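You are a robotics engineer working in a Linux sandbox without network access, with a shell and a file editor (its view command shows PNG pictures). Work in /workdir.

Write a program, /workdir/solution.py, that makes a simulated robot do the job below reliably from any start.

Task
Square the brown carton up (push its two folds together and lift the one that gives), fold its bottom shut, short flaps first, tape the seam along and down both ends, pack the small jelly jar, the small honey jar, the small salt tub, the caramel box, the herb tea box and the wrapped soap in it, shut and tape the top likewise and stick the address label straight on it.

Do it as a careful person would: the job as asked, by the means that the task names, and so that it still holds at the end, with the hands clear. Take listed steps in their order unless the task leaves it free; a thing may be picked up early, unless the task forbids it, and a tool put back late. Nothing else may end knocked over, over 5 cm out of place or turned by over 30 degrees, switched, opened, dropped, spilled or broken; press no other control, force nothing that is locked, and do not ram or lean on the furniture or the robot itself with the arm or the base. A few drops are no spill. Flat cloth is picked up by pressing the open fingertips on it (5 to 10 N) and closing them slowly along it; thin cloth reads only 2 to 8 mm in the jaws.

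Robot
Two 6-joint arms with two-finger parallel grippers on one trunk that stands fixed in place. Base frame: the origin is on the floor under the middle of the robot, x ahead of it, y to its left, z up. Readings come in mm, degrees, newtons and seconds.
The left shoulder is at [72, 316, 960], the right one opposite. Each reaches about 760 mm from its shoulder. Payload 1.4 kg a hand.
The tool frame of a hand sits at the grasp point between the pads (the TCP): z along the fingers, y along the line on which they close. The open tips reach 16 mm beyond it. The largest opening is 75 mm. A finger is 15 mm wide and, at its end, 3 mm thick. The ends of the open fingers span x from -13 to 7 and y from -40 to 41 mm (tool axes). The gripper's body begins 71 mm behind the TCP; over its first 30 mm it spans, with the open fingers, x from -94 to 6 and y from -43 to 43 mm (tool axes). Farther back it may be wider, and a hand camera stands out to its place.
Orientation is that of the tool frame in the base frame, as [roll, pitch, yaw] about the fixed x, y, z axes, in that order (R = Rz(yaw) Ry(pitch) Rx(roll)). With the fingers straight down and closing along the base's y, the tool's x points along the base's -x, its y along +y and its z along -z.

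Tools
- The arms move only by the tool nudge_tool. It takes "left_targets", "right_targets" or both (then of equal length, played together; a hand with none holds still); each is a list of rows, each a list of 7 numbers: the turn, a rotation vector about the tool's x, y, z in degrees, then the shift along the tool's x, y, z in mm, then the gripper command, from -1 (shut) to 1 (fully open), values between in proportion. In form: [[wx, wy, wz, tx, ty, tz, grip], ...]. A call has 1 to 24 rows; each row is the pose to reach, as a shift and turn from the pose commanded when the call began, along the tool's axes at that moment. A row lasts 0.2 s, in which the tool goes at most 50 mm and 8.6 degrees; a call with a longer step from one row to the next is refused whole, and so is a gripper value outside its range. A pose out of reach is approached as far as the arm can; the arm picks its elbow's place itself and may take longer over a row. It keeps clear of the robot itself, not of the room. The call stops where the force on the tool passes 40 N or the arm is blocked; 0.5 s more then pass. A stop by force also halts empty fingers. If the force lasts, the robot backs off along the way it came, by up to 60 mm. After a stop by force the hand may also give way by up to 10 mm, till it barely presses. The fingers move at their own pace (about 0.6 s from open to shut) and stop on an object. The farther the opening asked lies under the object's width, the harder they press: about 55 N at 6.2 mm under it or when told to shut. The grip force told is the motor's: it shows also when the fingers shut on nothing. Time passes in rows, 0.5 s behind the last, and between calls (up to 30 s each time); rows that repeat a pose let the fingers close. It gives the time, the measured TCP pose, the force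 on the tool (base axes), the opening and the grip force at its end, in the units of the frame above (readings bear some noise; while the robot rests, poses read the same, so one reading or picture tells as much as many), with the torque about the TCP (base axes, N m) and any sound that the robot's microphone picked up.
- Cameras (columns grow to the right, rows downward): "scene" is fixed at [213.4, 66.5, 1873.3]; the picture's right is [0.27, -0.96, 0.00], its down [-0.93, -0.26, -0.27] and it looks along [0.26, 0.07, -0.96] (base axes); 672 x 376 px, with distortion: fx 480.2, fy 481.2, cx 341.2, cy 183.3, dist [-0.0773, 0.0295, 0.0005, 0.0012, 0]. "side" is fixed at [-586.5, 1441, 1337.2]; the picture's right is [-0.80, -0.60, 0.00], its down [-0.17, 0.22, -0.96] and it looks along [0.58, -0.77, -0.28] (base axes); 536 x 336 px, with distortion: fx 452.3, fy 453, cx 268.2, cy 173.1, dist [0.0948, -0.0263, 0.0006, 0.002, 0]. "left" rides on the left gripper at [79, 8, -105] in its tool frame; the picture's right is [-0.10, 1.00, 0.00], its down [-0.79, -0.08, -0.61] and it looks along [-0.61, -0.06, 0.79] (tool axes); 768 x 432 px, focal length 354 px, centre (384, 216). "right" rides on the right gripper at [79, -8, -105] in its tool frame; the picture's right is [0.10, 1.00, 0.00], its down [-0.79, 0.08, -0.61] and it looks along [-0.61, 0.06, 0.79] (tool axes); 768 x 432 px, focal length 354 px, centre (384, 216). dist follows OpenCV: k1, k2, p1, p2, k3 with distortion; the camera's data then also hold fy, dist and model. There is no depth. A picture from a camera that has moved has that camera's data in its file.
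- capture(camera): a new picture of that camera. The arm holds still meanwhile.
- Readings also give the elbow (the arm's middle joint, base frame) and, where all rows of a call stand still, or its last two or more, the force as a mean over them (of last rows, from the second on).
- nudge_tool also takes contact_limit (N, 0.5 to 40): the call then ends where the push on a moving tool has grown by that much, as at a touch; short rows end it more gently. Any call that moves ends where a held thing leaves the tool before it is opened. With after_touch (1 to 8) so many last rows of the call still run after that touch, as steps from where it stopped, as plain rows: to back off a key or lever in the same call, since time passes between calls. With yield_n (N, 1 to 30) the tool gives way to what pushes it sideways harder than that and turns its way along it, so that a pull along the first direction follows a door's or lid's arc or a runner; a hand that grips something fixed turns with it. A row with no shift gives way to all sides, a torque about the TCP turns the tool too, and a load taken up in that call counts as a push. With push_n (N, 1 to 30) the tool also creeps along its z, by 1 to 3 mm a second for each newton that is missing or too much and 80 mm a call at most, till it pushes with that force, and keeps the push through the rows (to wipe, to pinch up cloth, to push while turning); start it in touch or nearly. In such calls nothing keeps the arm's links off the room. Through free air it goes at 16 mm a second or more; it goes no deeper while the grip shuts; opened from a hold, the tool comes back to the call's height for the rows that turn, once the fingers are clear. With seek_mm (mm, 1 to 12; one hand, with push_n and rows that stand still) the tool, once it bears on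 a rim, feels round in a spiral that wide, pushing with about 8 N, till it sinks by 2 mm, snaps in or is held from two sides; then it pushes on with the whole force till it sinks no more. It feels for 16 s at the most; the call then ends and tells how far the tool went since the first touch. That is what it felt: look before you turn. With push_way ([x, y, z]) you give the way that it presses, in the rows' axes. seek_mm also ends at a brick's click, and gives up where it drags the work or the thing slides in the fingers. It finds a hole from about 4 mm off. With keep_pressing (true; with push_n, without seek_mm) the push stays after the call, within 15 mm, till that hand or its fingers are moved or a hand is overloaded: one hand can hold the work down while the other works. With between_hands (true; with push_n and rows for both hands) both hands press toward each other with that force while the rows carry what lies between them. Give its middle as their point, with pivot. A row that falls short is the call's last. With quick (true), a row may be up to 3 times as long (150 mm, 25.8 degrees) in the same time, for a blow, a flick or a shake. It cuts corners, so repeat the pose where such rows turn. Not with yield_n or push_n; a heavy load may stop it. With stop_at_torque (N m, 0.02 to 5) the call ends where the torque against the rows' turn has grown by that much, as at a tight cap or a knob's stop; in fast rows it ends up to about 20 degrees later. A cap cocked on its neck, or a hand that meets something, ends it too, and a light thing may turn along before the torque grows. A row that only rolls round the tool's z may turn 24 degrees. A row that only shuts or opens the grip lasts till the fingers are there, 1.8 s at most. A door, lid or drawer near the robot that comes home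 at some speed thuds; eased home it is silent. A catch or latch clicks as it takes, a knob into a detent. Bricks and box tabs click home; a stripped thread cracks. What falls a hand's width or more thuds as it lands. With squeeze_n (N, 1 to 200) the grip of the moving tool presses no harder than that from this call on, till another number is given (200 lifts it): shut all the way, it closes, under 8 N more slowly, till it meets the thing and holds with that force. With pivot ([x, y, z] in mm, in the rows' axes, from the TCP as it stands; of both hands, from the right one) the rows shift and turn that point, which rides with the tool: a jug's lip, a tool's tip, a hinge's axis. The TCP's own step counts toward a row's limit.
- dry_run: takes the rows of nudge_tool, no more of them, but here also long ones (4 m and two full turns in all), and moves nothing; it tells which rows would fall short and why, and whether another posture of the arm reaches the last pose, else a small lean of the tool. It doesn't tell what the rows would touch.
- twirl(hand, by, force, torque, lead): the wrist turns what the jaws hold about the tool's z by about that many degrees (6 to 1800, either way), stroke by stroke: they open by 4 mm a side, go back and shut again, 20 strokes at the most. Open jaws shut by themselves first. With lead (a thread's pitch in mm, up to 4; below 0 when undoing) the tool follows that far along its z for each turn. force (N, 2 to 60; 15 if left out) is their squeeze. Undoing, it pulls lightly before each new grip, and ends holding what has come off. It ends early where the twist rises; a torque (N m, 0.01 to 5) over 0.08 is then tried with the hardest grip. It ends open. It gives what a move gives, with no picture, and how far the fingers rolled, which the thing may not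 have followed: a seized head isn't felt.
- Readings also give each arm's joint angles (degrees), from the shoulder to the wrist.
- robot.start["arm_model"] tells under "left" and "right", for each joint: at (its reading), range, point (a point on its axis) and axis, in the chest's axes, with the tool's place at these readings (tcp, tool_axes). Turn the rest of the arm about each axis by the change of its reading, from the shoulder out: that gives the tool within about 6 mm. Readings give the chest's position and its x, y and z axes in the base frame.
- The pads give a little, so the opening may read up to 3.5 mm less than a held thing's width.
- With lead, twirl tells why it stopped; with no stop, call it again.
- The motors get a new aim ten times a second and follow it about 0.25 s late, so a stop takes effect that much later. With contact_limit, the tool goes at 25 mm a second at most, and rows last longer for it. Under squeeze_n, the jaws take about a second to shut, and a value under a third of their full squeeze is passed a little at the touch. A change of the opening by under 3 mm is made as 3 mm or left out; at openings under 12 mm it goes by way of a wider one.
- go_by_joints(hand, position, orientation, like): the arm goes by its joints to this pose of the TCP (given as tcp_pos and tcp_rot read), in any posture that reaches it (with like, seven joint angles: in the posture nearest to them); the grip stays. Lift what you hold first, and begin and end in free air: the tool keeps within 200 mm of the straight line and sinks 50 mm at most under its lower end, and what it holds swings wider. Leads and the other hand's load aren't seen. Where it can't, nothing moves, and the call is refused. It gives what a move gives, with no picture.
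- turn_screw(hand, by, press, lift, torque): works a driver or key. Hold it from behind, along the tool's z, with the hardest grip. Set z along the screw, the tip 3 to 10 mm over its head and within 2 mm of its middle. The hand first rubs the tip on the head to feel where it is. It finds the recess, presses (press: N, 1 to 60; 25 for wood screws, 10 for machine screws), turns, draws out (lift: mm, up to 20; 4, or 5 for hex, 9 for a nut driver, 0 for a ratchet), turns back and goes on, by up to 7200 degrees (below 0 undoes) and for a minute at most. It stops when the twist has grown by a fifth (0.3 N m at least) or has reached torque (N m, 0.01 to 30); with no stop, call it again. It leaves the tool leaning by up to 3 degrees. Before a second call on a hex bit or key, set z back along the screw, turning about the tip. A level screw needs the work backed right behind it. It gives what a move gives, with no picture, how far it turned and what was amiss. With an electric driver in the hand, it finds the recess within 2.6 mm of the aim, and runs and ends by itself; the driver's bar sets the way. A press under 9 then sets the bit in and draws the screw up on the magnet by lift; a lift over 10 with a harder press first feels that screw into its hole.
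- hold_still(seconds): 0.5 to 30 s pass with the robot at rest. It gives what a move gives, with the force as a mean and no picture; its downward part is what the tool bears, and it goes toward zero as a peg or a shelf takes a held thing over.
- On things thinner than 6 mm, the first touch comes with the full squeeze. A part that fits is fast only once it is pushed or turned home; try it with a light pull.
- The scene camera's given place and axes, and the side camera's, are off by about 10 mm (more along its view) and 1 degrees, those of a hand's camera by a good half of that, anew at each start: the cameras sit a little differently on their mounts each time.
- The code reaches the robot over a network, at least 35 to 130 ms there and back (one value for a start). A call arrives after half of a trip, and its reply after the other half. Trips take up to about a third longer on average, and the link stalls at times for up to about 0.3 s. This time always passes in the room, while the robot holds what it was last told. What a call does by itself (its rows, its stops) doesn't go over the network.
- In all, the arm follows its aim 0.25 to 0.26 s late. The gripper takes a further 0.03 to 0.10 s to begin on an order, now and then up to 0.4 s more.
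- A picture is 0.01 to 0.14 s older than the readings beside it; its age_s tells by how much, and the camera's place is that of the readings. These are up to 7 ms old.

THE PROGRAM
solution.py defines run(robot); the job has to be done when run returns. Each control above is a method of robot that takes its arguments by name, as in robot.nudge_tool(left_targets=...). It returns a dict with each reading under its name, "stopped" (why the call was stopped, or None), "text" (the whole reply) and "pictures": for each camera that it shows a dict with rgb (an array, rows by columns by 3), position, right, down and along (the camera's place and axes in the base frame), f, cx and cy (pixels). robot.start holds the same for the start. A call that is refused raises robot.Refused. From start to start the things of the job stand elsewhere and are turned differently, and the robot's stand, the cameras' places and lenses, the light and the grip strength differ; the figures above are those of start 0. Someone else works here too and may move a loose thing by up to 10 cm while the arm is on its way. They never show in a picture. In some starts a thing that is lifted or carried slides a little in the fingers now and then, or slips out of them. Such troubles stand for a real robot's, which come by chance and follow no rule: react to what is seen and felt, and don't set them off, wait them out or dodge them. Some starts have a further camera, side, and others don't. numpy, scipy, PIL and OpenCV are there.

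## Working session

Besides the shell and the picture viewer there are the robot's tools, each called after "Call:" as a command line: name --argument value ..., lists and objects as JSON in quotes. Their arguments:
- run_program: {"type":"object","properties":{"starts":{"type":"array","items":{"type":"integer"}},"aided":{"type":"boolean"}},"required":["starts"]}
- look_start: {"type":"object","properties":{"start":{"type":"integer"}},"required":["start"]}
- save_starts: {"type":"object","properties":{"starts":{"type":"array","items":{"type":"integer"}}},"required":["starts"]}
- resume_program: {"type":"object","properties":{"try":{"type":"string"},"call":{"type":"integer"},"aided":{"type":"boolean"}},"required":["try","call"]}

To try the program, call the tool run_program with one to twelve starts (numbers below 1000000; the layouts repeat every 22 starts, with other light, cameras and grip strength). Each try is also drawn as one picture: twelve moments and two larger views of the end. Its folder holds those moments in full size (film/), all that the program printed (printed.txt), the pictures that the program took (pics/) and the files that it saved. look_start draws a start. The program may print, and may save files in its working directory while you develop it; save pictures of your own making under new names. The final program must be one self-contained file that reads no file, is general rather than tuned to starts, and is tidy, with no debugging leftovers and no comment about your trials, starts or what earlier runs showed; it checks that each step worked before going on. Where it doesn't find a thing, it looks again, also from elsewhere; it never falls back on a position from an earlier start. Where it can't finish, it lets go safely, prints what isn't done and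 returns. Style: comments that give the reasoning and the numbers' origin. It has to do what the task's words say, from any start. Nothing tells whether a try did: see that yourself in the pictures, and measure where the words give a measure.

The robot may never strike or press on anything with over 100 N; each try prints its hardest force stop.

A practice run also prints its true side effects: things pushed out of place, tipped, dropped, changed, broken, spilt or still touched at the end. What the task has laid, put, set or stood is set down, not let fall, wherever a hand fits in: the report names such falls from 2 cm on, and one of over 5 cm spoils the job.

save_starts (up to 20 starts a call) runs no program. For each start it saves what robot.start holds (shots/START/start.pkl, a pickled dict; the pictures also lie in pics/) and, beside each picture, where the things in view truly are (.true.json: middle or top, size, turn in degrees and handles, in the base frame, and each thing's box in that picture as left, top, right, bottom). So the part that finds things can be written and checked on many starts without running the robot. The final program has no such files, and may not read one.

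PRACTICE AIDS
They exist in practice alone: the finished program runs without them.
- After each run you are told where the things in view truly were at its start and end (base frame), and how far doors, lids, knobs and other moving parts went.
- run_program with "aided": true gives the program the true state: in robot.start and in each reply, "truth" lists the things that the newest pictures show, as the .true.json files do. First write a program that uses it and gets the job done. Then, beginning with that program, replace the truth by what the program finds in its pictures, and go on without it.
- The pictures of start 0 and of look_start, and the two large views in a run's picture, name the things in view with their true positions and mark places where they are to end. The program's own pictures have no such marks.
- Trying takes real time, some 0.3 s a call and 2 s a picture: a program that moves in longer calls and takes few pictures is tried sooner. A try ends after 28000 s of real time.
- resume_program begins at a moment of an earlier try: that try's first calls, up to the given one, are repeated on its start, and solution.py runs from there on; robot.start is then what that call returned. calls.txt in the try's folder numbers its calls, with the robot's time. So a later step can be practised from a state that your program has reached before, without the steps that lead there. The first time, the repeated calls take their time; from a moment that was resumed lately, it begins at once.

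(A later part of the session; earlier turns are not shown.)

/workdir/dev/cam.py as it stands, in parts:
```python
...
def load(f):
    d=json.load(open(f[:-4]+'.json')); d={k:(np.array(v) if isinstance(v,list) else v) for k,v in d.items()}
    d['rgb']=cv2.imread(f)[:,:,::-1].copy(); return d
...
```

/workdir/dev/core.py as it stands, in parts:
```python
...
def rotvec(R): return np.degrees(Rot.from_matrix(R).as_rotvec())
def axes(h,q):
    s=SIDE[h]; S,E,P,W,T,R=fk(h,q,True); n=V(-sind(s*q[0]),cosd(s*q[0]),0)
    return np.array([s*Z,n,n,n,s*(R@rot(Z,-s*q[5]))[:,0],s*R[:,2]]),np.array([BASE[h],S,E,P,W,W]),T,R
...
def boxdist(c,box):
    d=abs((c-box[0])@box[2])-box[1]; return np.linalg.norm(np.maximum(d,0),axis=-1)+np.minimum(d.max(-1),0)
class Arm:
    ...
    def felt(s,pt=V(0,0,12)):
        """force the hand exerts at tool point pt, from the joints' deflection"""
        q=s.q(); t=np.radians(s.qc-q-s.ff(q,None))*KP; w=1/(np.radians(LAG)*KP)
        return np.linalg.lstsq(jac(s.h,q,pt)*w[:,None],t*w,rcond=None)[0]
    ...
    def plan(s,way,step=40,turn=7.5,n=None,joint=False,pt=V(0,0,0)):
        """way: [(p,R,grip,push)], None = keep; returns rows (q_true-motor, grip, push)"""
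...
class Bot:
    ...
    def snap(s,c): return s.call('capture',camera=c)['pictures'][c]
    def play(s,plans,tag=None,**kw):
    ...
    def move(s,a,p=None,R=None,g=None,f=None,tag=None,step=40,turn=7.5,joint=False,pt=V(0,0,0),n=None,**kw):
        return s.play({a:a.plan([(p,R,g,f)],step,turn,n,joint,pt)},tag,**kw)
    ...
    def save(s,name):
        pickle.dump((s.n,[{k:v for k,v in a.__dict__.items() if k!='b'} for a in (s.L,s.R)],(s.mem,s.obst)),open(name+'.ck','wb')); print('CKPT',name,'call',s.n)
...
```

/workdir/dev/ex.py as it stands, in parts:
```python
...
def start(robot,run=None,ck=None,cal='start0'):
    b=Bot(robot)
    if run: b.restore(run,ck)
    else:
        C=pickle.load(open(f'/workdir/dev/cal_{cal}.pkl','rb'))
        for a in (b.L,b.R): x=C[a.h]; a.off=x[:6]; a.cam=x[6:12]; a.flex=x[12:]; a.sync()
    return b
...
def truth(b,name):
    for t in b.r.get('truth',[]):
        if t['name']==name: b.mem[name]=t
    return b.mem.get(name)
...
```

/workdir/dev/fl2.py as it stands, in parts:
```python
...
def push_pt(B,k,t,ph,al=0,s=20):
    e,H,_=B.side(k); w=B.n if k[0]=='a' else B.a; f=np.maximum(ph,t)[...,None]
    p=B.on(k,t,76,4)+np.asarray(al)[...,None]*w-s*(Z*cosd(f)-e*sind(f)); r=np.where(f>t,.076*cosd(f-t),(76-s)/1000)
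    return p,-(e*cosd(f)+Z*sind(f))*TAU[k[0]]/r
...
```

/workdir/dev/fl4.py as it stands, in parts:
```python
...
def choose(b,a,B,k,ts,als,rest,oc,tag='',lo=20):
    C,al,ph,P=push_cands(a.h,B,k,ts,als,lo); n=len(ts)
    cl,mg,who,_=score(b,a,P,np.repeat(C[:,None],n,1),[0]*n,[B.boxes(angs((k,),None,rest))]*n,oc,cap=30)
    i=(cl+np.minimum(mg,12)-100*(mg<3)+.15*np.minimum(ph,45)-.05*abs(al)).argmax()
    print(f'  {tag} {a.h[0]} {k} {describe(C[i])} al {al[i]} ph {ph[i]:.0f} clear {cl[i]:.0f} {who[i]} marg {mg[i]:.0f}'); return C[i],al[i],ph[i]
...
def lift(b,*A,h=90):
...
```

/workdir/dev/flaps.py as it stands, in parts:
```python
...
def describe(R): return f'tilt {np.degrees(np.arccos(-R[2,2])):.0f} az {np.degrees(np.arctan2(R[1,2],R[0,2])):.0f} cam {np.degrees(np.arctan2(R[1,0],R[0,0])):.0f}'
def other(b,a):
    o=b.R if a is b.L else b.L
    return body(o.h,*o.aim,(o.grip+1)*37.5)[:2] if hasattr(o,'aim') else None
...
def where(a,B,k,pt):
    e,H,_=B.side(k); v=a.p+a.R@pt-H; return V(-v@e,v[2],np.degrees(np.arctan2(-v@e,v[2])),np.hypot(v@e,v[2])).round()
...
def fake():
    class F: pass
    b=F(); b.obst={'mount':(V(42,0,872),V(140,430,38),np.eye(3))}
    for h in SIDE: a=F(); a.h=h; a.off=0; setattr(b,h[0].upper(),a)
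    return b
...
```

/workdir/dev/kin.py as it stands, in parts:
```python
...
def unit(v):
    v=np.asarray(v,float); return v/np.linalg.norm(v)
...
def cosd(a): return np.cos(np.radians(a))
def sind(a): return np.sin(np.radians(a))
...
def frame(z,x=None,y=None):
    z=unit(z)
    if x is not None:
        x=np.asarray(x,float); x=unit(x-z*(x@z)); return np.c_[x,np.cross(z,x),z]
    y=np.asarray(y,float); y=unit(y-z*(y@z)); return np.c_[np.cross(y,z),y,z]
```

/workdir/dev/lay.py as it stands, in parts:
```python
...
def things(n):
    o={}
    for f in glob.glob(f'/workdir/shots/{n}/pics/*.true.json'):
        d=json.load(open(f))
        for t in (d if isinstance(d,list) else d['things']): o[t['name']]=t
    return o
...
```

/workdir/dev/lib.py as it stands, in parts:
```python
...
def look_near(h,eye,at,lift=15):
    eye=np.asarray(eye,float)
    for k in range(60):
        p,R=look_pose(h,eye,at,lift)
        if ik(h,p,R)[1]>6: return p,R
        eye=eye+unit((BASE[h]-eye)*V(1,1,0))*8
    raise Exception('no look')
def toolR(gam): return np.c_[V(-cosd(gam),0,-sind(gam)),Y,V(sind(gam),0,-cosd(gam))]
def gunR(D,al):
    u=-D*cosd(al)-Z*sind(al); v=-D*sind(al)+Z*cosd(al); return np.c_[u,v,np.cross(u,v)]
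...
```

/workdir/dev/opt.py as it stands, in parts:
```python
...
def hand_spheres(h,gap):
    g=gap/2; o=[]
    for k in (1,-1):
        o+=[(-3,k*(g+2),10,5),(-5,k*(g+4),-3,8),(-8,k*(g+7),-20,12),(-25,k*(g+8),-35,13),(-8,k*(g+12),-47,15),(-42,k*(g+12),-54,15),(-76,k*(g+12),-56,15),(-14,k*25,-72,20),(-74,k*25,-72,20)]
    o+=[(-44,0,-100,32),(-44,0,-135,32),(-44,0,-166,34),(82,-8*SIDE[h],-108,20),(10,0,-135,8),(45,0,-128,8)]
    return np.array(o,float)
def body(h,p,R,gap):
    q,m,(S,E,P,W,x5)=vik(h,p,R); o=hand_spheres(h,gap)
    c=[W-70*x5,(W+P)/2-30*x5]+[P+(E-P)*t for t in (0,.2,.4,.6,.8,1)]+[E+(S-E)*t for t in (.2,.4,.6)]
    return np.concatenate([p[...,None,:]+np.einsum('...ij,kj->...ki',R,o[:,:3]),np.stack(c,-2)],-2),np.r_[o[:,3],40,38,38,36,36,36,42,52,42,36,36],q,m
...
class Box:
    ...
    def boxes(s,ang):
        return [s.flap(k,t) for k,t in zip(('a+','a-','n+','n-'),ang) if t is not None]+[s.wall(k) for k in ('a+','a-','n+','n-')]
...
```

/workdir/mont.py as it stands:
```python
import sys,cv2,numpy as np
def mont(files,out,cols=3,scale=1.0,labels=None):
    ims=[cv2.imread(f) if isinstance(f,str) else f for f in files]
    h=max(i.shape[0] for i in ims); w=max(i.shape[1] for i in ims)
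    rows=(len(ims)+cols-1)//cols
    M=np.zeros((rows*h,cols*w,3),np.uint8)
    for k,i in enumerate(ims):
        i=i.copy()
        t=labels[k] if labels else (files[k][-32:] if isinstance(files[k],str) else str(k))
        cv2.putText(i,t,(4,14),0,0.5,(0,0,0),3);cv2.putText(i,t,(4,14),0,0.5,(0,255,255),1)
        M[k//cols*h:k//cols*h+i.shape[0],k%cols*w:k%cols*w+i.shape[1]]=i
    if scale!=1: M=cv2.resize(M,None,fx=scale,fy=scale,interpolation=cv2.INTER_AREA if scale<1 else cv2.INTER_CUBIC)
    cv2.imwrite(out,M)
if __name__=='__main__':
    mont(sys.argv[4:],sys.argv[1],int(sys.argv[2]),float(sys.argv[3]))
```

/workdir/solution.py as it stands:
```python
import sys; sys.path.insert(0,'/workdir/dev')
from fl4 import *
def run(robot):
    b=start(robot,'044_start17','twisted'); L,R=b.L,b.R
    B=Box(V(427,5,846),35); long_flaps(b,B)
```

View /workdir/start0/pics/000_scene.png

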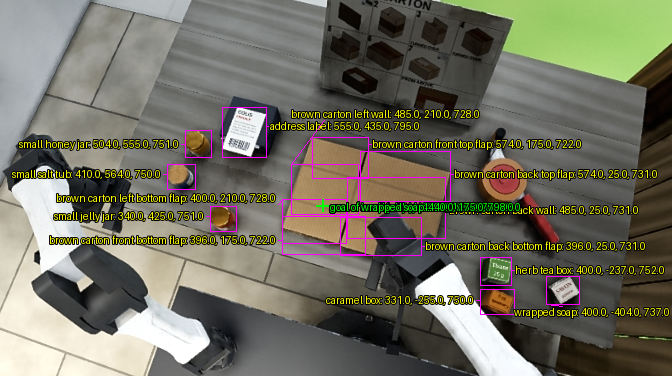

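```bash
cd /workdir; sed -n 70,110p dev/lib.py; cat dev/vw.py dev/lay.py dev/cam.py; python3 - <<'E'
import json,glob
for f in glob.glob('shots/17/pics/*scene*.true.json'):
    d=json.load(open(f))
    for t in (d if isinstance(d,list) else d['things']): print(t)
E
ls runs/010_start0/pics runs/046_start17 runs/046_start17/pics
```

```text
def look_pose(h,eye,at,lift=10):
    """camera at eye sees `at` (lift deg above picture centre, away from fingers)"""
    eye=np.asarray(eye,float); d=unit(np.asarray(at,float)-eye)
    hor=d*V(1,1,0)
    if np.linalg.norm(hor)<0.2: hor=(eye-BASE[h])*V(1,1,0)
    y=unit(np.cross(Z,hor))
    z=rot(y,37.6-lift)@d
    R=frame(z,y=y)
    return eye-R@CAM[h][0],R
def look_near(h,eye,at,lift=15):
    eye=np.asarray(eye,float)
    for k in range(60):
        p,R=look_pose(h,eye,at,lift)
        if ik(h,p,R)[1]>6: return p,R
        eye=eye+unit((BASE[h]-eye)*V(1,1,0))*8
    raise Exception('no look')
def toolR(gam): return np.c_[V(-cosd(gam),0,-sind(gam)),Y,V(sind(gam),0,-cosd(gam))]
def gunR(D,al):
    u=-D*cosd(al)-Z*sind(al); v=-D*sind(al)+Z*cosd(al); return np.c_[u,v,np.cross(u,v)]
ROLLER=V(235,-33,0)
def hold(b,h,g,n=4,**kw):
    p,R=b.pose(h); r=b.play({h:[(p,R,g)]*n},**kw)
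    if b.verbose: b.show('grip',[h])
    return r
def tr(b,*keys):
    for t in b.r.get('truth',[]):
        if any(k in t['name'] for k in keys):
            n=t['name'].replace('brown carton','c').replace(' flap','').replace('bottom','B').replace('top','T')
            print('  ',n,t['now'] if 'now' in t else (t.get('centre',t.get('top')),t.get('yaw'),t.get('tilt')),end=';')
    print()
def settle(b,h,p,R,n=2,tol=3):
    v=b.verbose; b.verbose=False
    for i in range(n):
        if np.linalg.norm(b.pose(h)[0]-p)<tol: break
        b.move(h,p,R)
    b.verbose=v
    if v: b.show('settled',[h])
import sys,glob,os,cv2
sys.path.insert(0,'/workdir')
from mont import mont
# usage: vw.py cols scale [run|-] patterns...   hand pictures are turned upright
cols=int(sys.argv[1]); sc=float(sys.argv[2]); run=sys.argv[3]
run=sorted(glob.glob('/workdir/runs/*'),key=lambda f:int(os.path.basename(f).split('_')[0]))[-1] if run=='-' else glob.glob('/workdir/runs/%03d_*'%int(run))[0]
fs=[]
for p in sys.argv[4:] or ['pics/*']:
    fs+=[f for f in sorted(glob.glob(run+'/'+p)) if f.endswith(('png','jpg'))]
if not sys.argv[4:]: fs=[f for f in fs if '/000_' not in f]
ims=[]
for f in fs:
    i=cv2.imread(f)
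    if f.endswith(('left.png','right.png')): i=i[::-1,::-1].copy()
    ims.append(i)
mont(ims,'/workdir/v/a.png',cols,sc,[os.path.basename(f)[:-4] for f in fs]); print(run,len(fs))
import json,glob,cv2,numpy as np,sys,pickle
sys.path.insert(0,'/workdir/dev'); sys.path.insert(0,'/workdir')
from cam import *
from mont import mont
def things(n):
    o={}
    for f in glob.glob(f'/workdir/shots/{n}/pics/*.true.json'):
        d=json.load(open(f))
        for t in (d if isinstance(d,list) else d['things']): o[t['name']]=t
    return o
if __name__=='__main__':
    ims=[]
    for n in range(22):
        p=load(f'/workdir/shots/{n}/pics/000_scene.png'); s=0.3
        im=ortho(p,0,950,-700,800,720,s)[:,:,::-1].copy()
        px=lambda x,y:(int((800-y)*s),int((950-x)*s))
        T=things(n)
        for k,t in T.items():
            if 'size' in t and 'centre' in t and k!='brown carton':
                c=np.array(t['centre']); R=rot(Z,t['yaw']); w,l=t['size'][:2]
                cv2.polylines(im,[np.array([px(*(c+R@V(a*w/2,b*l/2,0))[:2]) for a,b in((1,1),(1,-1),(-1,-1),(-1,1))])],True,(0,255,255),1)
        t=T.get('brown carton inside')
        if t:
            R=rot(Z,t['yaw']+90); c=np.array(t['top'])+R@V(45,-75,0)
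            cv2.polylines(im,[np.array([px(*(c+R@V(a*127,b*185,0))[:2]) for a,b in((1,1),(1,-1),(-1,-1),(-1,1))])],True,(0,0,255),1)
        for y in(300,-300): cv2.circle(im,px(60,y),int(520*s),(255,0,0),1); cv2.circle(im,px(60,y),3,(255,0,0),-1)
        ims.append(im)
    mont(ims[:12],'/workdir/v/a.png',4,1,[str(i) for i in range(12)]); mont(ims[12:],'/workdir/v/b.png',4,1,[str(i) for i in range(12,22)])
import json,cv2,numpy as np
from kin import *
def load(f):
    d=json.load(open(f[:-4]+'.json')); d={k:(np.array(v) if isinstance(v,list) else v) for k,v in d.items()}
    d['rgb']=cv2.imread(f)[:,:,::-1].copy(); return d
def camR(p): 
    M=np.c_[p['right'],p['down'],p['along']]; u,_,v=np.linalg.svd(M); return u@v
def Kd(p): return np.array([[p['f'],0,p['cx']],[0,p.get('fy',p['f']),p['cy']],[0,0,1.]]),np.array(p.get('dist',[0,0,0,0,0]),float)
def proj(p,P):
    K,d=Kd(p); Q=(np.asarray(P,float).reshape(-1,3)-p['position'])@camR(p)
    return cv2.projectPoints(Q,np.zeros(3),np.zeros(3),K,d)[0].reshape(-1,2)
def rays(p,uv):
    K,d=Kd(p); n=cv2.undistortPoints(np.asarray(uv,float).reshape(-1,1,2),K,d).reshape(-1,2)
    return np.c_[n,np.ones(len(n))]@camR(p).T
def onz(p,uv,z):
    r=rays(p,uv); return p['position']+r*((z-p['position'][2])/r[:,2])[:,None]
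def ortho(p,x0,x1,y0,y1,z,s=1.0):
    xs=np.arange(x1,x0,-1/s); ys=np.arange(y1,y0,-1/s)
    G=np.stack(np.meshgrid(xs,ys,indexing='ij'),-1); P=np.c_[G.reshape(-1,2),np.full(G.shape[0]*G.shape[1],z)]
    uv=proj(p,P).reshape(G.shape).astype(np.float32)
    return cv2.remap(p['rgb'],uv[...,0],uv[...,1],cv2.INTER_CUBIC)
{'name': 'brown carton', 'centre': [485.0, 75.0, 722.0], 'size': [220.0, 101.0, 4.0], 'yaw': -90.0, 'tilt': 0, 'foot_top_z': [720.0, 723.0]}
{'name': 'small jelly jar', 'centre': [433.0, 266.0, 751.0], 'size': [52.0, 51.0, 62.0], 'yaw': -35.0, 'tilt': 0, 'foot_top_z': [720.0, 782.0]}
{'name': 'brown carton inside', 'top': [440.0, 75.0, 798.0], 'size': [208.0, 138.0], 'yaw': -90.0}
{'name': 'small honey jar', 'centre': [507.0, 452.0, 751.0], 'size': [52.0, 51.0, 62.0], 'yaw': -70.0, 'tilt': 0, 'foot_top_z': [720.0, 782.0], 'box': [253, 45, 271, 62]}
{'name': 'small salt tub', 'centre': [341.0, 399.0, 750.0], 'size': [51.0, 50.0, 60.0], 'yaw': 109.0, 'tilt': 0, 'foot_top_z': [720.0, 780.0], 'box': [226, 102, 243, 115]}
{'name': 'caramel box', 'centre': [333.0, -496.0, 750.0], 'size': [52.0, 40.0, 60.0], 'yaw': 93.0, 'tilt': 0, 'foot_top_z': [720.0, 780.0], 'box': [441, 292, 469, 319]}
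{'name': 'herb tea box', 'centre': [327.0, -334.0, 752.0], 'size': [50.0, 50.0, 64.0], 'yaw': -88.0, 'tilt': 0, 'foot_top_z': [720.0, 784.0], 'box': [398, 257, 426, 283]}
{'name': 'wrapped soap', 'centre': [347.0, -421.0, 737.0], 'size': [54.0, 42.0, 34.0], 'yaw': 63.0, 'tilt': 0, 'foot_top_z': [720.0, 754.0], 'box': [426, 272, 449, 296]}
{'name': 'address label', 'centre': [555.0, 335.0, 795.0], 'size': [76.0, 114.0, 0.0], 'yaw': -90.0, 'tilt': 0, 'foot_top_z': [794.0, 796.0], 'box': [292, 42, 319, 71]}
{'name': 'brown carton back bottom flap', 'centre': [396.0, -75.0, 731.0], 'handles': [[366.0, -111.0, 731.0]], 'moves': 'turns', 'axis': [0.0, -1.0, 0.0], 'pivot': [434.0, -75.0, 731.0], 'now': 0.0, 'shut_open': [90.0, 0.0], 'box': [327, 162, 356, 191]}
{'name': 'brown carton left bottom flap', 'centre': [400.0, 110.0, 728.0], 'handles': [[370.0, 86.0, 729.0]], 'moves': 'turns', 'axis': [0.0, -1.0, 0.03], 'pivot': [438.0, 110.0, 728.0], 'now': 0.0, 'shut_open': [90.0, 0.0], 'box': [293, 129, 343, 177]}
{'name': 'brown carton front bottom flap', 'centre': [396.0, 75.0, 722.0], 'handles': [[366.0, 111.0, 722.0]], 'moves': 'turns', 'axis': [0.0, 1.0, 0.0], 'pivot': [434.0, 75.0, 722.0], 'now': 0.0, 'shut_open': [90.0, 0.0], 'box': [292, 148, 343, 192]}
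{'name': 'brown carton back wall', 'centre': [485.0, -75.0, 731.0], 'moves': 'turns', 'axis': [-1.0, 0.0, 0.0], 'pivot': [485.0, -185.0, 729.0], 'now': 178.0, 'shut_open': [90.0, 0.0], 'box': [343, 137, 418, 207]}
{'name': 'brown carton left wall', 'centre': [485.0, 110.0, 728.0], 'moves': 'turns', 'axis': [-1.0, 0.0, 0.0], 'pivot': [485.0, 35.0, 729.0], 'now': 2.0, 'shut_open': [90.0, 0.0], 'box': [308, 108, 364, 160]}
{'name': 'label feeder', 'centre': [581.0, 335.0, 757.0], 'size': [120.0, 118.0, 75.0], 'yaw': -90.0, 'tilt': 0, 'foot_top_z': [720.0, 795.0], 'box': [278, 33, 330, 90]}
{'name': 'brown carton back top flap', 'centre': [574.0, -75.0, 731.0], 'handles': [[604.0, -75.0, 731.0]], 'moves': 'turns', 'axis': [0.0, 1.0, 0.0], 'pivot': [536.0, -75.0, 731.0], 'now': 0.0, 'shut_open': [90.0, 0.0], 'box': [365, 121, 433, 183]}
runs/010_start0/pics:
000_left.json
000_left.png
000_right.json
000_right.png
000_scene.json
000_scene.png
000_side.json
000_side.png
011_left.json
011_left.png
014_left.json
014_left.png
017_left.json
017_left.png
020_left.json
020_left.png
022_left.json
022_left.png
029_left.json
029_left.png
033_left.json
033_left.png
035_left.json
035_left.png
037_left.json
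037_left.png

runs/046_start17:
calls.txt
film
film.png
left.ck
long.ck
longup.ck
pics
printed.txt
solution.py

runs/046_start17/pics:
127_scene.json
127_scene.png
130_scene.json
130_scene.png
131_scene.json
131_scene.png
134_scene.json
134_scene.png
136_scene.json
136_scene.png
138_scene.json
138_scene.png
140_scene.json
140_scene.png
142_scene.json
142_scene.png
145_scene.json
145_scene.png
147_scene.json
147_scene.png
149_scene.json
149_scene.png
```

```bash
cd /workdir; cat > dev/path.py <<'E'
from fl4 import *
def vfk(h,q):
    s=SIDE[h]; q=np.radians(q); A=s*q[...,0]; O=0*A
    u=np.stack([np.cos(A),np.sin(A),O],-1); n=np.stack([-np.sin(A),np.cos(A),O],-1)
    d=lambda e:np.cos(e)[...,None]*u+np.sin(e)[...,None]*Z
    e1=np.pi/2-q[...,1]; S=BASE[h]+L0*u; E=S+L1*d(e1); P=E+L2*d(e1-q[...,2]+np.radians(BEND)); dd=d(e1-q[...,2]-q[...,3]); W=P+L3*dd
    x5=np.cross(n,dd); a5=(s*(q[...,4]-np.pi/2))[...,None]; a6=(s*q[...,5])[...,None]
    y5=n*np.cos(a5)+dd*np.sin(a5); z=dd*np.cos(a5)-n*np.sin(a5)
    R=np.stack([x5*np.cos(a6)+y5*np.sin(a6),y5*np.cos(a6)-x5*np.sin(a6),z],-1)
    return W+R@TOOL,R,(S,E,P,W,x5)
def qbody(a,q,gap):
    p,R,(S,E,P,W,x5)=vfk(a.h,q); o=hand_spheres(a.h,gap); held=getattr(a,'held',None)
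    if held is not None: o=np.r_[o,held]
    c=[W-70*x5,(W+P)/2-30*x5]+[P+(E-P)*t for t in (0,.2,.4,.6,.8,1)]+[E+(S-E)*t for t in (.2,.4,.6)]
    return np.concatenate([p[...,None,:]+np.einsum('...ij,kj->...ki',R,o[:,:3]),np.stack(c,-2)],-2),np.r_[o[:,3],40,38,38,36,36,36,42,52,42,36,36]
def clearance(b,a,q,gap,boxes,oc):
    c,r=qbody(a,q,gap); d=c[...,2]-720
    for v in list(b.obst.values())+list(boxes): d=np.minimum(d,boxdist(c,v))
    if oc is not None: d=np.minimum(d,(np.linalg.norm(c[...,None,:]-oc[0],axis=-1)-oc[1]).min(-1)-10)
    return (d-r).min(-1)
def backs(a,q):
    p,R=fk(a.h,q); J=np.radians(jac(a.h,q,0*X))*1000; Aw=axes(a.h,q)[0]*1.2; M=np.c_[J,Aw]; out=[q]
    u=unit((p-BASE[a.h])*V(1,1,0)); w=np.cross(Z,u)*-SIDE[a.h]
    for d in(Z*50,Z*100,Z*170,-R[:,2]*50,-R[:,2]*100,Z*90-u*70,Z*150-u*120,Z*110+w*110):
        x=q.copy()
        for i in range(4):
            p1,R1=fk(a.h,x); M=np.c_[np.radians(jac(a.h,x,0*X))*1000,axes(a.h,x)[0]*1.2]
            x=np.clip(x+np.linalg.solve(M@M.T+.5*np.eye(6),M@np.r_[p+d-p1,rotvec(R@R1.T)*1.2]),QLO+5,QHI-5); x[2]=max(x[2],40)
        out.append(x)
    return np.array(out)
def route(b,a,p,R,g=None,boxes=(),pt=0*X,oc=True,want=30,show=True):
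    g=a.grip if g is None else g; p=p-R@pt; q0=ik(a.h,*a.aim)[0]; q1,m=ik(a.h,p,R); gap=(max(g,a.grip)+1)*37.5
    if m<0: print('  LIMIT',a.h,round(m),q1); assert m>-8
    o=b.R if a is b.L else b.L
    if oc is True: oc=qbody(o,ik(o.h,*o.aim)[0],(o.grip+1)*37.5)
    def seg(qa,qb,n):
        Q=qa[...,None,:]+(qb-qa)[...,None,:]*np.linspace(0,1,n)[:,None]; P,Rr,_=vfk(a.h,Q)
        dR=np.degrees(np.arccos(np.clip((np.einsum('...ij,...ij',Rr[...,1:,:,:],Rr[...,:-1,:,:])-1)/2,-1,1)))
        rows=np.maximum(np.linalg.norm(np.diff(P,axis=-2),axis=-1)/44,dR/7.8).sum(-1)
        cl=clearance(b,a,Q,gap,boxes,oc); return rows*(1+(np.maximum(0,want-cl)**2).mean(-1)/60)+.3*(rows>0.01),rows,cl[...,1:-1].min(-1)
    A,Bq=backs(a,q0),backs(a,q1); s0,s1,s2=seg(q0+0*A,A,4),seg(A[:,None],Bq[None],10),seg(Bq,q1+0*Bq,4)
    cost=s0[0][:,None]+s1[0]+s2[0]; i,j=np.unravel_index(cost.argmin(),cost.shape)
    if show: print(f'  route {a.h[0]} via {i},{j} rows {s0[1][i]+s1[1][i,j]+s2[1][j]:.0f} clear {s1[2][i,j]:.0f}')
    way=[(*fk(a.h,q),g,0*X) for q in ([A[i]] if i else [])+([Bq[j]] if j else [])]+[(p,R,g,0*X)]
    return a.plan(way,step=44,turn=7.8,joint=True)
def goto(b,a,p,R,g=None,boxes=(),pt=0*X,tag='',**kw): return b.play({a:route(b,a,p,R,g,boxes,pt,**kw)},tag=tag)
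E
cat > /tmp/t.py <<'E'
import sys; sys.path.insert(0,'/workdir/dev')
from path import *
q=np.array([[20,30,80,40,100,20.]]); print(vfk('right',q)[0],fk('right',q[0])[0],abs(vfk('left',q)[1][0]-fk('left',q[0])[1]).max())
n,A,(mem,obst)=pickle.load(open('/workdir/runs/046_start17/left.ck','rb'))
b=fake(); b.obst=obst
for a,d in zip((b.L,b.R),A): a.__dict__.update(d); print(a.aim[0],describe(a.aim[1]))
print({k:v for k,v in mem.items() if 'carton' not in k})
B=Box(V(425,8,846),34)
# left: open fingers across the seam
for C,Az in((V(425,8,846),34),(V(425,8,846),15),(V(480,0,846),20),(V(480,-50,846),0),(V(425,0,777),30)):
  B=Box(C,Az); print(C,Az)
  for al in(-70,-40,0):
    Cs=np.array([frame(-Z*cosd(t)+B.a*sind(t),y=s*B.n) for t in range(-60,61,15) for s in(1,-1)])
    P=(B.C+Z*55+B.a*al-Cs@TIP)
    print(al,[(t,s,int(m)) for (t,s),m in zip([(t,s) for t in range(-60,61,15) for s in(1,-1)],vik('left',P,Cs)[1]) if m>3])
E
python3 /tmp/t.py; grep -n "gun" runs/046_start17/printed.txt | head; python3 - <<'E'
import sys; sys.path.insert(0,'/workdir/dev')
from lay import things
for n in range(22):
    T=things(n); print(n,[(k,t.get('centre'),t.get('yaw'),t.get('handles'),t.get('size')) for k,t in T.items() if 'gun' in k or 'tape' in k])
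E
```

```text
[[ 522.5 -146.6  932.4]] [ 522.5 -146.6  932.4] 3.3306690738754696e-16
[435.2  47.4 911.6] tilt 20 az 23 cam 179
[402.1 -94.6 901.6] tilt 50 az 2 cam -120
{'small jelly jar': {'name': 'small jelly jar', 'centre': [433.0, 266.0, 751.0], 'size': [52.0, 51.0, 62.0], 'yaw': -35.0, 'tilt': 0, 'foot_top_z': [720.0, 782.0]}, 'tw': ('n-', 40, -1, array([[-0.5,  0.6,  0.6],
       [ 0.6,  0.7, -0.2],
       [-0.6,  0.2, -0.8]]), np.int64(0)), 'ar': np.float64(-14.0)}
[425.   8. 846.] 34
-70 [(-15, -1, 6), (0, 1, 9), (0, -1, 11), (15, 1, 12), (15, -1, 14), (30, 1, 14), (30, -1, 15), (45, 1, 12), (45, -1, 13), (60, 1, 4), (60, -1, 5)]
-40 [(-15, -1, 3), (0, 1, 7), (0, -1, 11), (15, 1, 13), (15, -1, 16), (30, 1, 16), (30, -1, 18), (45, 1, 17), (45, -1, 18), (60, 1, 13), (60, -1, 14)]
0 [(0, -1, 9), (15, 1, 12), (15, -1, 17), (30, 1, 19), (30, -1, 22), (45, 1, 23), (45, -1, 25), (60, 1, 24), (60, -1, 25)]
[425.   8. 846.] 15
-70 [(0, 1, 11), (0, -1, 4), (15, 1, 23), (15, -1, 9), (30, 1, 33), (30, -1, 14), (45, 1, 43), (45, -1, 17), (60, 1, 29), (60, -1, 19)]
-40 [(0, 1, 6), (15, 1, 21), (15, -1, 5), (30, 1, 34), (30, -1, 9), (45, 1, 46), (45, -1, 11), (60, 1, 31), (60, -1, 10)]
0 [(15, 1, 18), (30, 1, 34), (30, -1, 3), (45, 1, 48), (45, -1, 3), (60, 1, 33)]
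[480.   0. 846.] 20
-70 [(0, -1, 4), (15, 1, 12), (15, -1, 9), (30, 1, 26), (30, -1, 13), (45, 1, 37), (45, -1, 15), (60, 1, 29), (60, -1, 16)]
-40 [(15, 1, 6), (15, -1, 6), (30, 1, 25), (30, -1, 9), (45, 1, 39), (45, -1, 10), (60, 1, 31), (60, -1, 8)]
0 [(30, 1, 19), (30, -1, 3), (45, 1, 38), (45, -1, 3), (60, 1, 33)]
[480. -50. 846.] 0
-70 [(15, 1, 10), (30, 1, 36), (45, 1, 52), (60, 1, 40)]
-40 [(30, 1, 29), (45, 1, 50), (60, 1, 42)]
0 [(30, 1, 13), (45, 1, 41), (60, 1, 45)]
[425.   0. 777.] 30
-70 [(-30, -1, 6), (-15, 1, 14), (-15, -1, 14), (0, 1, 22), (0, -1, 20), (15, 1, 28), (15, -1, 26), (30, 1, 31), (30, -1, 31), (45, 1, 27), (45, -1, 30), (60, 1, 17), (60, -1, 23)]
-40 [(-15, 1, 10), (-15, -1, 10), (0, 1, 20), (0, -1, 17), (15, 1, 28), (15, -1, 22), (30, 1, 33), (30, -1, 28), (45, 1, 32), (45, -1, 33), (60, 1, 25), (60, -1, 28)]
0 [(-15, -1, 5), (0, 1, 16), (0, -1, 12), (15, 1, 27), (15, -1, 17), (30, 1, 35), (30, -1, 22), (45, 1, 39), (45, -1, 26), (60, 1, 28), (60, -1, 28)]
0 []
1 []
2 []
3 []
4 []
5 []
6 [('red tape gun', [632.0, -326.0, 749.0], 33.0, [[563.0, -392.0, 749.0]], [307.0, 125.0, 58.0])]
7 [('red tape gun', [700.0, -235.0, 749.0], 46.0, [[647.0, -314.0, 749.0]], [307.0, 125.0, 58.0])]
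8 []
9 []
10 [('red tape gun', [599.0, -191.0, 749.0], 45.0, [[545.0, -269.0, 749.0]], [307.0, 125.0, 58.0])]
11 []
12 []
13 []
14 []
15 []
16 []
17 []
18 []
19 []
20 []
21 [('red tape gun', [656.0, -286.0, 749.0], 52.0, [[613.0, -370.0, 749.0]], [307.0, 125.0, 58.0])]
```

```bash
cd /workdir; cat runs/010_start0/solution.py; python3 dev/vw.py 2 1 10 'pics/011*' 'pics/014*' 'pics/020*' 'pics/033*'
```

```text
import sys; sys.path.insert(0,'/workdir/dev')
from ex import *
def run(robot):
    b=start(robot); a=b.R
    pick_gun(b); print(a.qc-a.q(),a.ff(a.q(),None))
    look(b,b.L,[440,340,880],[470,0,750])
    b.save('gun')
    for az,al,y in [(195,80,20),(55,120,-20)]:
        D=V(cosd(az),sind(az),0); R=gunR(D,al)@toolR(GAM); c=V(485,y,733+12)-D*30
        b.move(a,c+Z*60,R,pt=RPT,joint=True); print(a.qc-a.q(),a.ff(a.q(),None)); b.snap('left'); tr(b,'gun')
        b.move(a,c,pt=RPT,step=10)
        b.move(a,c,f=-Z*12,pt=RPT,n=5); b.snap('left'); tr(b,'gun')
        b.move(a,c+D*60,pt=RPT,step=10); b.snap('left'); tr(b,'gun','inside')
        b.move(a,c+D*60+Z*60,f=Z*0,pt=RPT,step=10); b.snap('left'); tr(b,'gun','inside')
        b.move(a,c+Z*150,pt=RPT)
/workdir/runs/010_start0 4
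```

View /workdir/v/a.png

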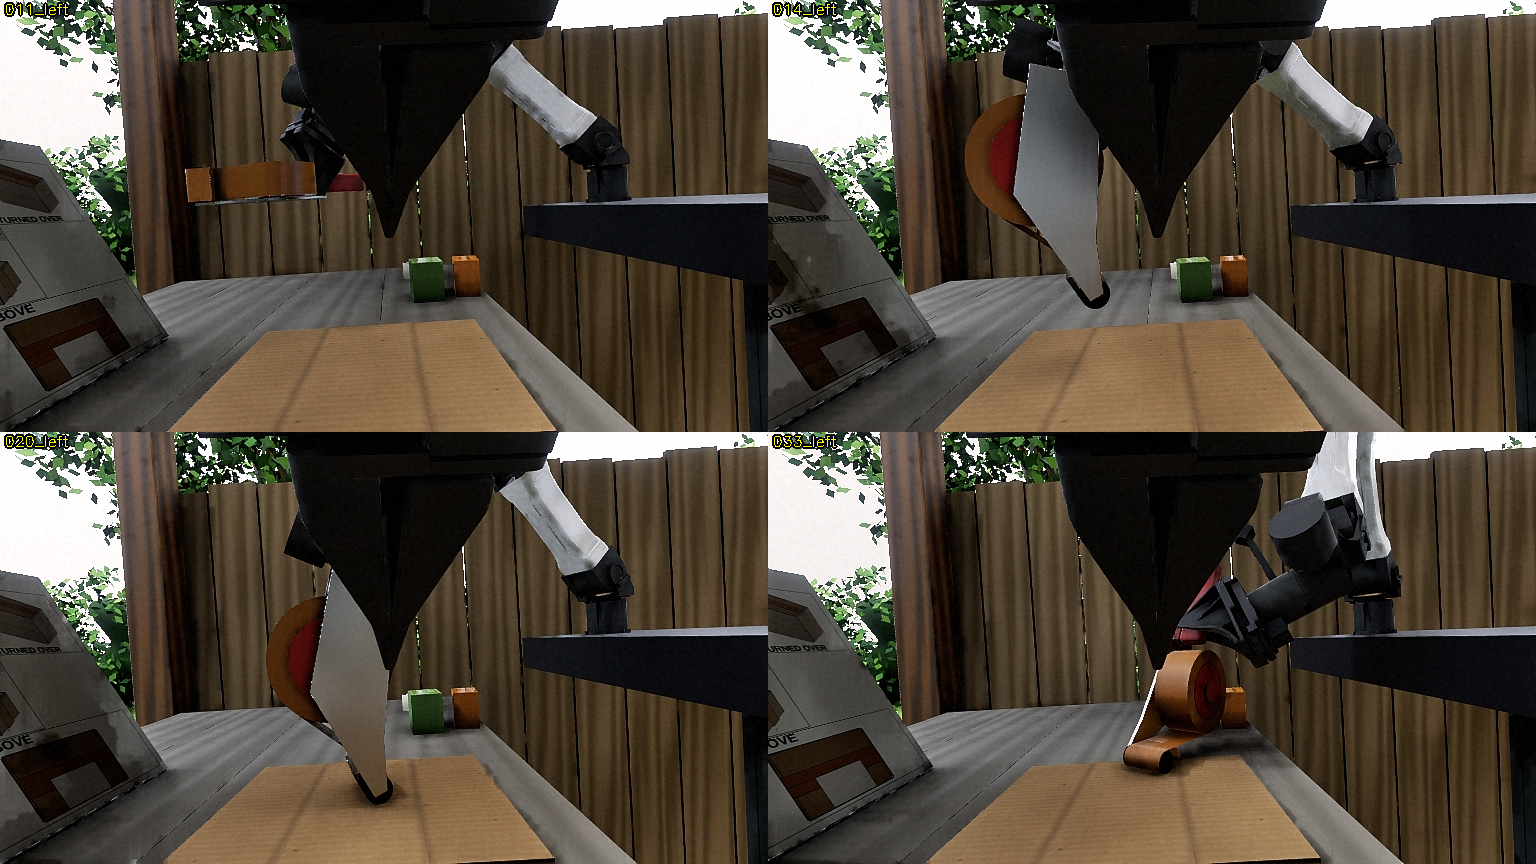

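```bash
cd /workdir; ls runs/003_start0/pics runs/004_start0/pics runs/005_start0/pics runs/008_start0/pics| grep png | tr '\n' ' '; ls v; python3 - <<'E'
import cv2,numpy as np
a=cv2.imread('runs/010_start0/pics/033_left.png')[::-1,::-1]; b=cv2.imread('runs/010_start0/pics/014_left.png')[::-1,::-1]; c=cv2.imread('runs/010_start0/pics/035_left.png')[::-1,::-1]
o=np.hstack([cv2.resize(a[200:360,330:490],None,fx=4,fy=4,interpolation=cv2.INTER_CUBIC),cv2.resize(b[170:330,210:370],None,fx=4,fy=4,interpolation=cv2.INTER_CUBIC)])
cv2.imwrite('v/a.png',o)
E
```

```text
000_left.png 000_right.png 000_scene.png 000_side.png 000_left.png 000_right.png 000_scene.png 000_side.png 002_right.png 004_right.png 007_right.png 009_left.png 011_left.png 014_left.png 000_left.png 000_right.png 000_scene.png 000_side.png 002_right.png 005_right.png 007_right.png 011_left.png 013_left.png 015_left.png 021_side.png 028_left.png 031_left.png 035_left.png 037_left.png 040_left.png 041_scene.png a.png
b.png
```

View /workdir/v/a.png

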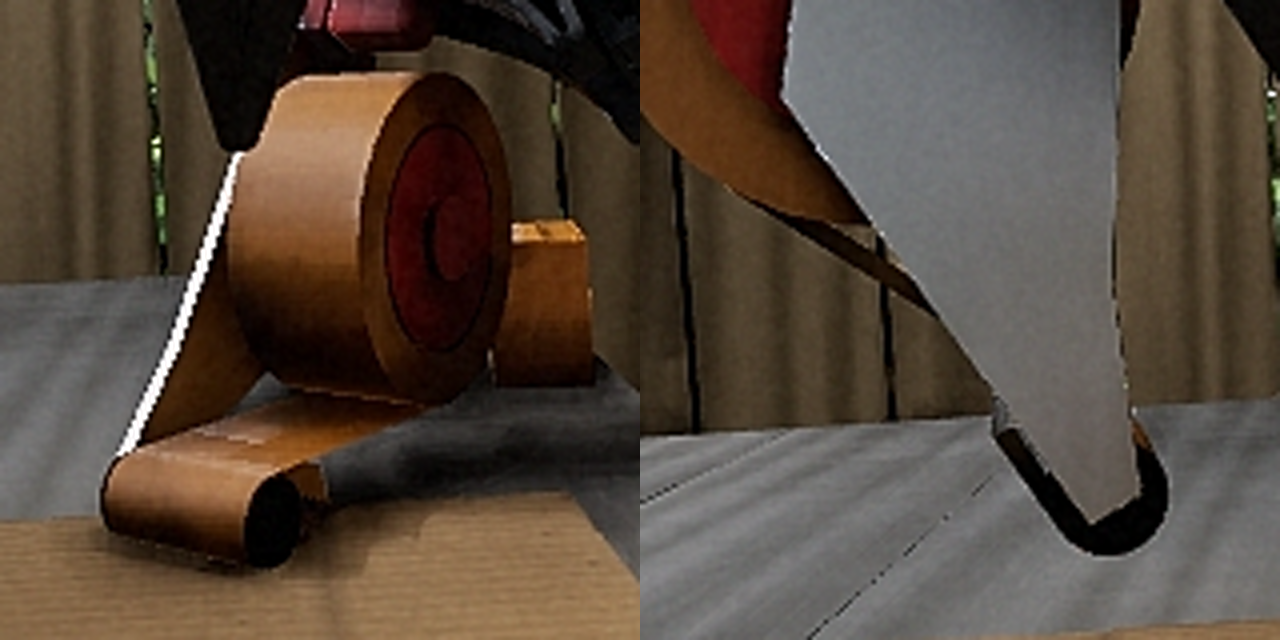

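```bash
cd /workdir
cat > dev/tp.py <<'E'
from path import *
def gun_spheres():
    o=[(u,0,0,15) for u in(-50,-25,0,25,50)]+[(133+30*cosd(t),25+30*sind(t),0,28) for t in range(0,360,60)]+[(235,-33,w,14) for w in(-16,16)]+[(195,-15,0,26),(90,-20,-24,18),(140,-28,-24,14)]
    o=np.array(o,float); return np.c_[(o[:,:3]-GRIP)@toolR(GAM),o[:,3]]
def top_of(B): return B.C[2]+52.5
def gun_at(B,s,h,al):
    """roller centre s along the seam, h over the top"""
    return V(B.C[0],B.C[1],top_of(B)+h)+B.a*s,gunR(-B.a,al)@toolR(GAM)
def gun_q(B,s,h,al):
    p,R=gun_at(B,s,h,al); return ik('right',p-R@RPT,R)
def hold_cands(B,als=(-85,-65)):
    o=[]
    for al in als:
        for ps in(-45,-25,0,25,45):
            y=rot(Z,ps)@B.n; w=np.cross(y,Z)
            o+=[(al,ps,t,s,frame(-Z*cosd(t)+w*sind(t),y=s*y)) for t in(0,15,30,45) for s in(1,-1)]
    return o
if __name__=='__main__':
    b=fake(); b.R.held=gun_spheres()
    for C,Az in((V(425,8,846),34),(V(450,0,846),20),(V(480,0,846),20),(V(480,-50,846),10),(V(450,0,775),25)):
        B=Box(C,Az); print(C,Az)
        for s,h in((126,-50),(120,10),(40,12),(-40,12),(-120,10),(-126,-50)):
            out=[]
            for al in range(0,121,15):
                q,m=gun_q(B,s,h,al); c,r=qbody(b.R,q,24); cl=(boxdist(c,b.obst['mount'])-r).min()
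                out.append(f'{al}:{m:4.0f}/{cl:<4.0f}' if m>0 and cl>0 else ' '*(len(str(al))+10))
            print(f'{s:5d} {h:4d}',*out)
        H=hold_cands(B); res=[]
        for al,ps,t,s,R in H:
            q,m=ik('left',V(C[0],C[1],top_of(B))+B.a*al-R@TIP,R)
            if m<5: continue
            c,r=qbody(b.L,q,45); ds=[]
            for w in((126,-50,100),(120,10,95),(70,12,90),(30,12,90)):
                c2,r2=qbody(b.R,gun_q(B,*w)[0],24); ds.append((np.linalg.norm(c[:,None]-c2,axis=-1)-r[:,None]-r2).min())
            res.append((min(ds[:3]).round(),ds[3].round(),al,ps,t,s,round(m),(boxdist(c,b.obst['mount'])-r).min().round()))
        print([tuple(map(int,x)) for x in sorted(res)[::-1][:6]])
E
python3 dev/tp.py
```

```text
[425.   8. 846.] 34
  126  -50 0:   2/79   15:  14/100  30:  17/103  45:  21/94                                                                     
  120   10 0:  11/87   15:  14/110  30:  17/109  45:  21/97                                                                     
   40   12             15:  10/98   30:  15/117  45:  20/113  60:   9/97                                                        
  -40   12             15:   6/75   30:  13/111  45:  19/119  60:  12/113                                                       
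 -120   10             15:   8/33   30:  13/67   45:  14/90   60:   6/112                                                       
 -126  -50                          30:  14/17   45:  19/51   60:  19/78   75:   8/99                                           
[(4, 16, -85, -25, 45, -1, 11, 38), (3, -1, -85, -45, 45, 1, 57, 13), (2, -2, -65, -25, 45, -1, 8, 54), (-6, -17, -85, -45, 30, 1, 47, 47), (-9, -11, -65, -25, 45, 1, 47, 25), (-10, -11, -65, -25, 30, -1, 6, 66)]
[450.   0. 846.] 20
  126  -50             15:  27/100  30:  27/106  45:  28/102  60:  28/84                                                        
  120   10 0:   8/81   15:  27/111  30:  27/113  45:  28/107  60:  15/83                                                        
   40   12             15:  27/93   30:  27/119  45:  27/118  60:  28/110  75:   2/78                                           
  -40   12             15:  11/66   30:  27/117  45:  27/119  60:  28/119  75:  21/110                                          
 -120   10                          30:  16/71   45:  27/97   60:  27/118  75:  26/119  90:   6/110                             
 -126  -50                          30:   4/19   45:  23/56   60:  27/89   75:  28/113  90:  20/110                             
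[(32, 28, -85, -25, 45, 1, 54, 25), (23, 19, -85, -45, 45, 1, 60, 40), (13, 10, -65, -25, 45, 1, 56, 42), (10, 16, -85, 0, 30, 1, 27, 59), (9, 7, -85, -45, 30, 1, 53, 67), (8, 5, -85, -25, 30, 1, 45, 56)]
[480.   0. 846.] 20
  126  -50 0:   4/78   15:  26/96   30:  26/102  45:  27/95   60:   4/63                                                        
  120   10 0:  13/95   15:  26/107  30:  26/109  45:  27/100                                                                    
   40   12 0:   1/39   15:  25/107  30:  26/118  45:  26/115  60:  27/103                                                       
  -40   12             15:  18/83   30:  25/119  45:  26/120  60:  27/116  75:  15/102                                          
 -120   10             15:   2/43   30:  21/87   45:  25/115  60:  27/119  75:  22/117                                          
 -126  -50                          30:  10/40   45:  25/80   60:  27/116  75:  27/116  90:  14/104                             
[(8, 6, -85, -25, 45, 1, 56, 53), (3, 2, -65, 0, 45, 1, 38, 77), (-1, 6, -85, 0, 45, 1, 36, 58), (-1, -3, -85, -45, 45, 1, 65, 69), (-4, -5, -85, 0, 30, 1, 26, 83), (-6, -6, -65, 0, 30, -1, 13, 97)]
[480. -50. 846.] 10
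  126  -50             15:  27/101  30:  25/108  45:  25/105  60:  24/90                                                        
  120   10 0:   6/95   15:  27/112  30:  25/114  45:  25/109  60:  24/92                                                        
   40   12             15:  26/98   30:  25/120  45:  24/119  60:  24/112  75:  16/91                                           
  -40   12             15:   9/72   30:  24/115  45:  23/118  60:  22/119  75:  23/113  90:   0/90                              
 -120   10                          30:  13/83   45:  21/106  60:  21/116  75:  21/120  90:  15/113                             
 -126  -50                          30:   1/33   45:  19/75   60:  21/112  75:  21/119  90:  22/113  105:   7/96                
[(47, 40, -85, -25, 45, 1, 61, 55), (37, 30, -85, -45, 45, 1, 70, 79), (27, 28, -85, 0, 30, 1, 28, 76), (27, 21, -65, -25, 45, 1, 63, 75), (23, 26, -65, 0, 45, 1, 44, 69), (22, 15, -85, -25, 30, 1, 45, 81)]
[450.   0. 775.] 25
  126  -50             15:  21/81   30:  23/93   45:  24/90   60:  26/71                                                        
  120   10             15:  21/97   30:  23/104  45:  24/99   60:  21/76                                                        
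   40   12             15:  20/42   30:  21/114  45:  23/113  60:  25/103  75:   8/74                                           
  -40   12             15:  12/15   30:  19/81   45:  22/119  60:  25/115  75:  23/104                                          
 -120   10                          30:  13/25   45:  21/57   60:  24/93   75:  27/116  90:   9/103                             
 -126  -50                                       45:  21/31   60:  24/70   75:  27/104  90:  21/101                             
[(22, 19, -85, -45, 45, 1, 57, 35), (21, 28, -85, -25, 45, 1, 51, 23), (11, 8, -85, -45, 30, 1, 66, 46), (10, 9, -65, -25, 45, 1, 53, 41), (10, 5, -85, -25, 30, 1, 55, 35), (6, 37, -85, 0, 45, -1, 31, 17)]
```

```bash
cd /workdir; cat > /tmp/s.py <<'E'
import sys; sys.path.insert(0,'/workdir/dev')
from tp import *
b=fake()
def TR(gam,flip): return toolR(gam)@(rot(Z,180) if flip else np.eye(3))
def margin(C,Az,gam,flip,u0,steps):
    B=Box(C,Az); T=TR(gam,flip); g=V(u0,0,-12); P=[];Rs=[]
    for s,h,al in steps:
        G_=gunR(-B.a,al); P.append(V(C[0],C[1],top_of(B)+h)+B.a*s-G_@(ROLLER-g)); Rs.append(G_@T)
    c,r,q,m=body('right',np.array(P),np.array(Rs),24)
    cl=(boxdist(c,b.obst['mount'])-r).min(-1)
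    return min(m.min(),cl.min()-10)
steps=[(126,-50,93),(122,8,90),(0,12,65),(-122,8,45),(-126,-50,35)]
for flip in(0,1):
  for gam in(-15,0,15,30,45):
    print('flip',flip,'gam',gam)
    for C in(V(425,0,846),V(425,-70,846),V(490,0,846),V(490,-70,846),V(450,0,775)):
        o=[(Az,round(margin(C,Az,gam,flip,45,steps))) for Az in range(-180,180,10)]
        o=[x for x in o if x[1]>0]
        if o: print('  ',C,' '.join(f'{a}:{m}' for a,m in o))
E
python3 /tmp/s.py
```

```text
flip 0 gam -15
flip 0 gam 0
flip 0 gam 15
flip 0 gam 30
flip 0 gam 45
flip 1 gam -15
   [425.   0. 846.] -80:4 -70:6 -60:7 -50:9 -40:6
   [425. -70. 846.] -90:3 -80:4 -70:4 -60:5 -50:3
   [490.   0. 846.] -80:7 -70:10 -60:13 -50:15 -40:8 -30:2
   [490. -70. 846.] -90:5 -80:7 -70:8 -60:10 -50:7
flip 1 gam 0
   [425.   0. 846.] -80:10 -70:31 -60:38 -50:28 -40:19 -30:15 -20:16 -10:8
   [425. -70. 846.] -90:20 -80:25 -70:32 -60:31 -50:25 -40:19 -30:15 -20:5
   [490.   0. 846.] -70:30 -60:43 -50:34 -40:27 -30:21 -20:18
   [490. -70. 846.] -90:4 -80:32 -70:40 -60:33 -50:26 -40:21 -30:17 -20:10 -10:1
   [450.   0. 775.] -80:2
flip 1 gam 15
   [425.   0. 846.] -70:7 -60:26 -50:24 -40:22 -30:22 -20:22 -10:6
   [425. -70. 846.] -80:16 -70:21 -60:27 -50:24 -40:22 -30:22 -20:15 -10:4
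   [490.   0. 846.] -60:32 -50:40 -40:37 -30:19
   [490. -70. 846.] -80:3 -70:27 -60:34 -50:42 -40:40 -30:22
   [450.   0. 775.] -70:12 -60:7
flip 1 gam 30
   [425.   0. 846.] -50:24 -40:29 -30:17
   [425. -70. 846.] -60:20 -50:25 -40:30 -30:20
   [490.   0. 846.] -50:23
   [490. -70. 846.] -60:25 -50:27 -40:4
   [450.   0. 775.] -60:3
flip 1 gam 45
   [425. -70. 846.] -50:20
```

```bash
cd /workdir; ls shots/17/pics; cat > solution.py <<'E'
import sys; sys.path.insert(0,'/workdir/dev')
from tp import *
def run(robot):
    b=start(robot,'046_start17','left'); L,R=b.L,b.R
    B=Box(V(425,8,846),34); top=93
    b.move(R,R.aim[0]-R.aim[1][:,2]*70,tag='')
    T,al,ph=choose(b,R,B,'n-',(28,28,60,top),(-70,-50,-30),(90,90,92,28),other(b,R)); P=lambda t:push_pt(B,'n-',t,ph,al)
    goto(b,R,P(28)[0]+Z*35-B.n*8,T,-1,B.boxes((90,90,92,28)),pt=TIP)
    for ts in((28,40,50,60),(72,84,top)):
        b.play({R:R.plan([(P(t)[0],None,None,P(t)[1]*min(1,(t-20)/30)) for t in ts],pt=TIP,n=1)},tag='')
        print('  ',where(R,B,'n-',TIP),R.felt(TIP)); st(b)
    lift(b,L,R); st(b); B=box(b); b.save('longup')
    from lib import look_near
    y=rot(Z,-35)@B.n; w=np.cross(y,Z); T=frame(-Z*cosd(40)+w*sind(40),y=y); p=V(B.C[0],B.C[1],top_of(B))-B.a*70
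    goto(b,R,*look_near('right',V(450,-330,1000),V(620,-300,740),5),1,B.boxes((90,90,51,51))); b.snap('right'); print(truth(b,'red tape gun'))
    goto(b,L,p+Z*70,T,1,B.boxes((90,90,51,51)),pt=TIP)
    for S in(((40,75,2),(28,72,7),(18,65,10)),((10,55,13),(3,48,16),(0,42,19))):
        b.play({L:L.plan([(p+Z*h,None,G(g),-Z*f) for h,g,f in S],pt=TIP,n=2)}); st(b)
    b.save('hold'); b.snap('left')
E
```

```text
000_left.json
000_left.png
000_left.true.json
000_right.json
000_right.png
000_right.true.json
000_scene.json
000_scene.png
000_scene.true.json
000_side.json
000_side.png
000_side.true.json
```

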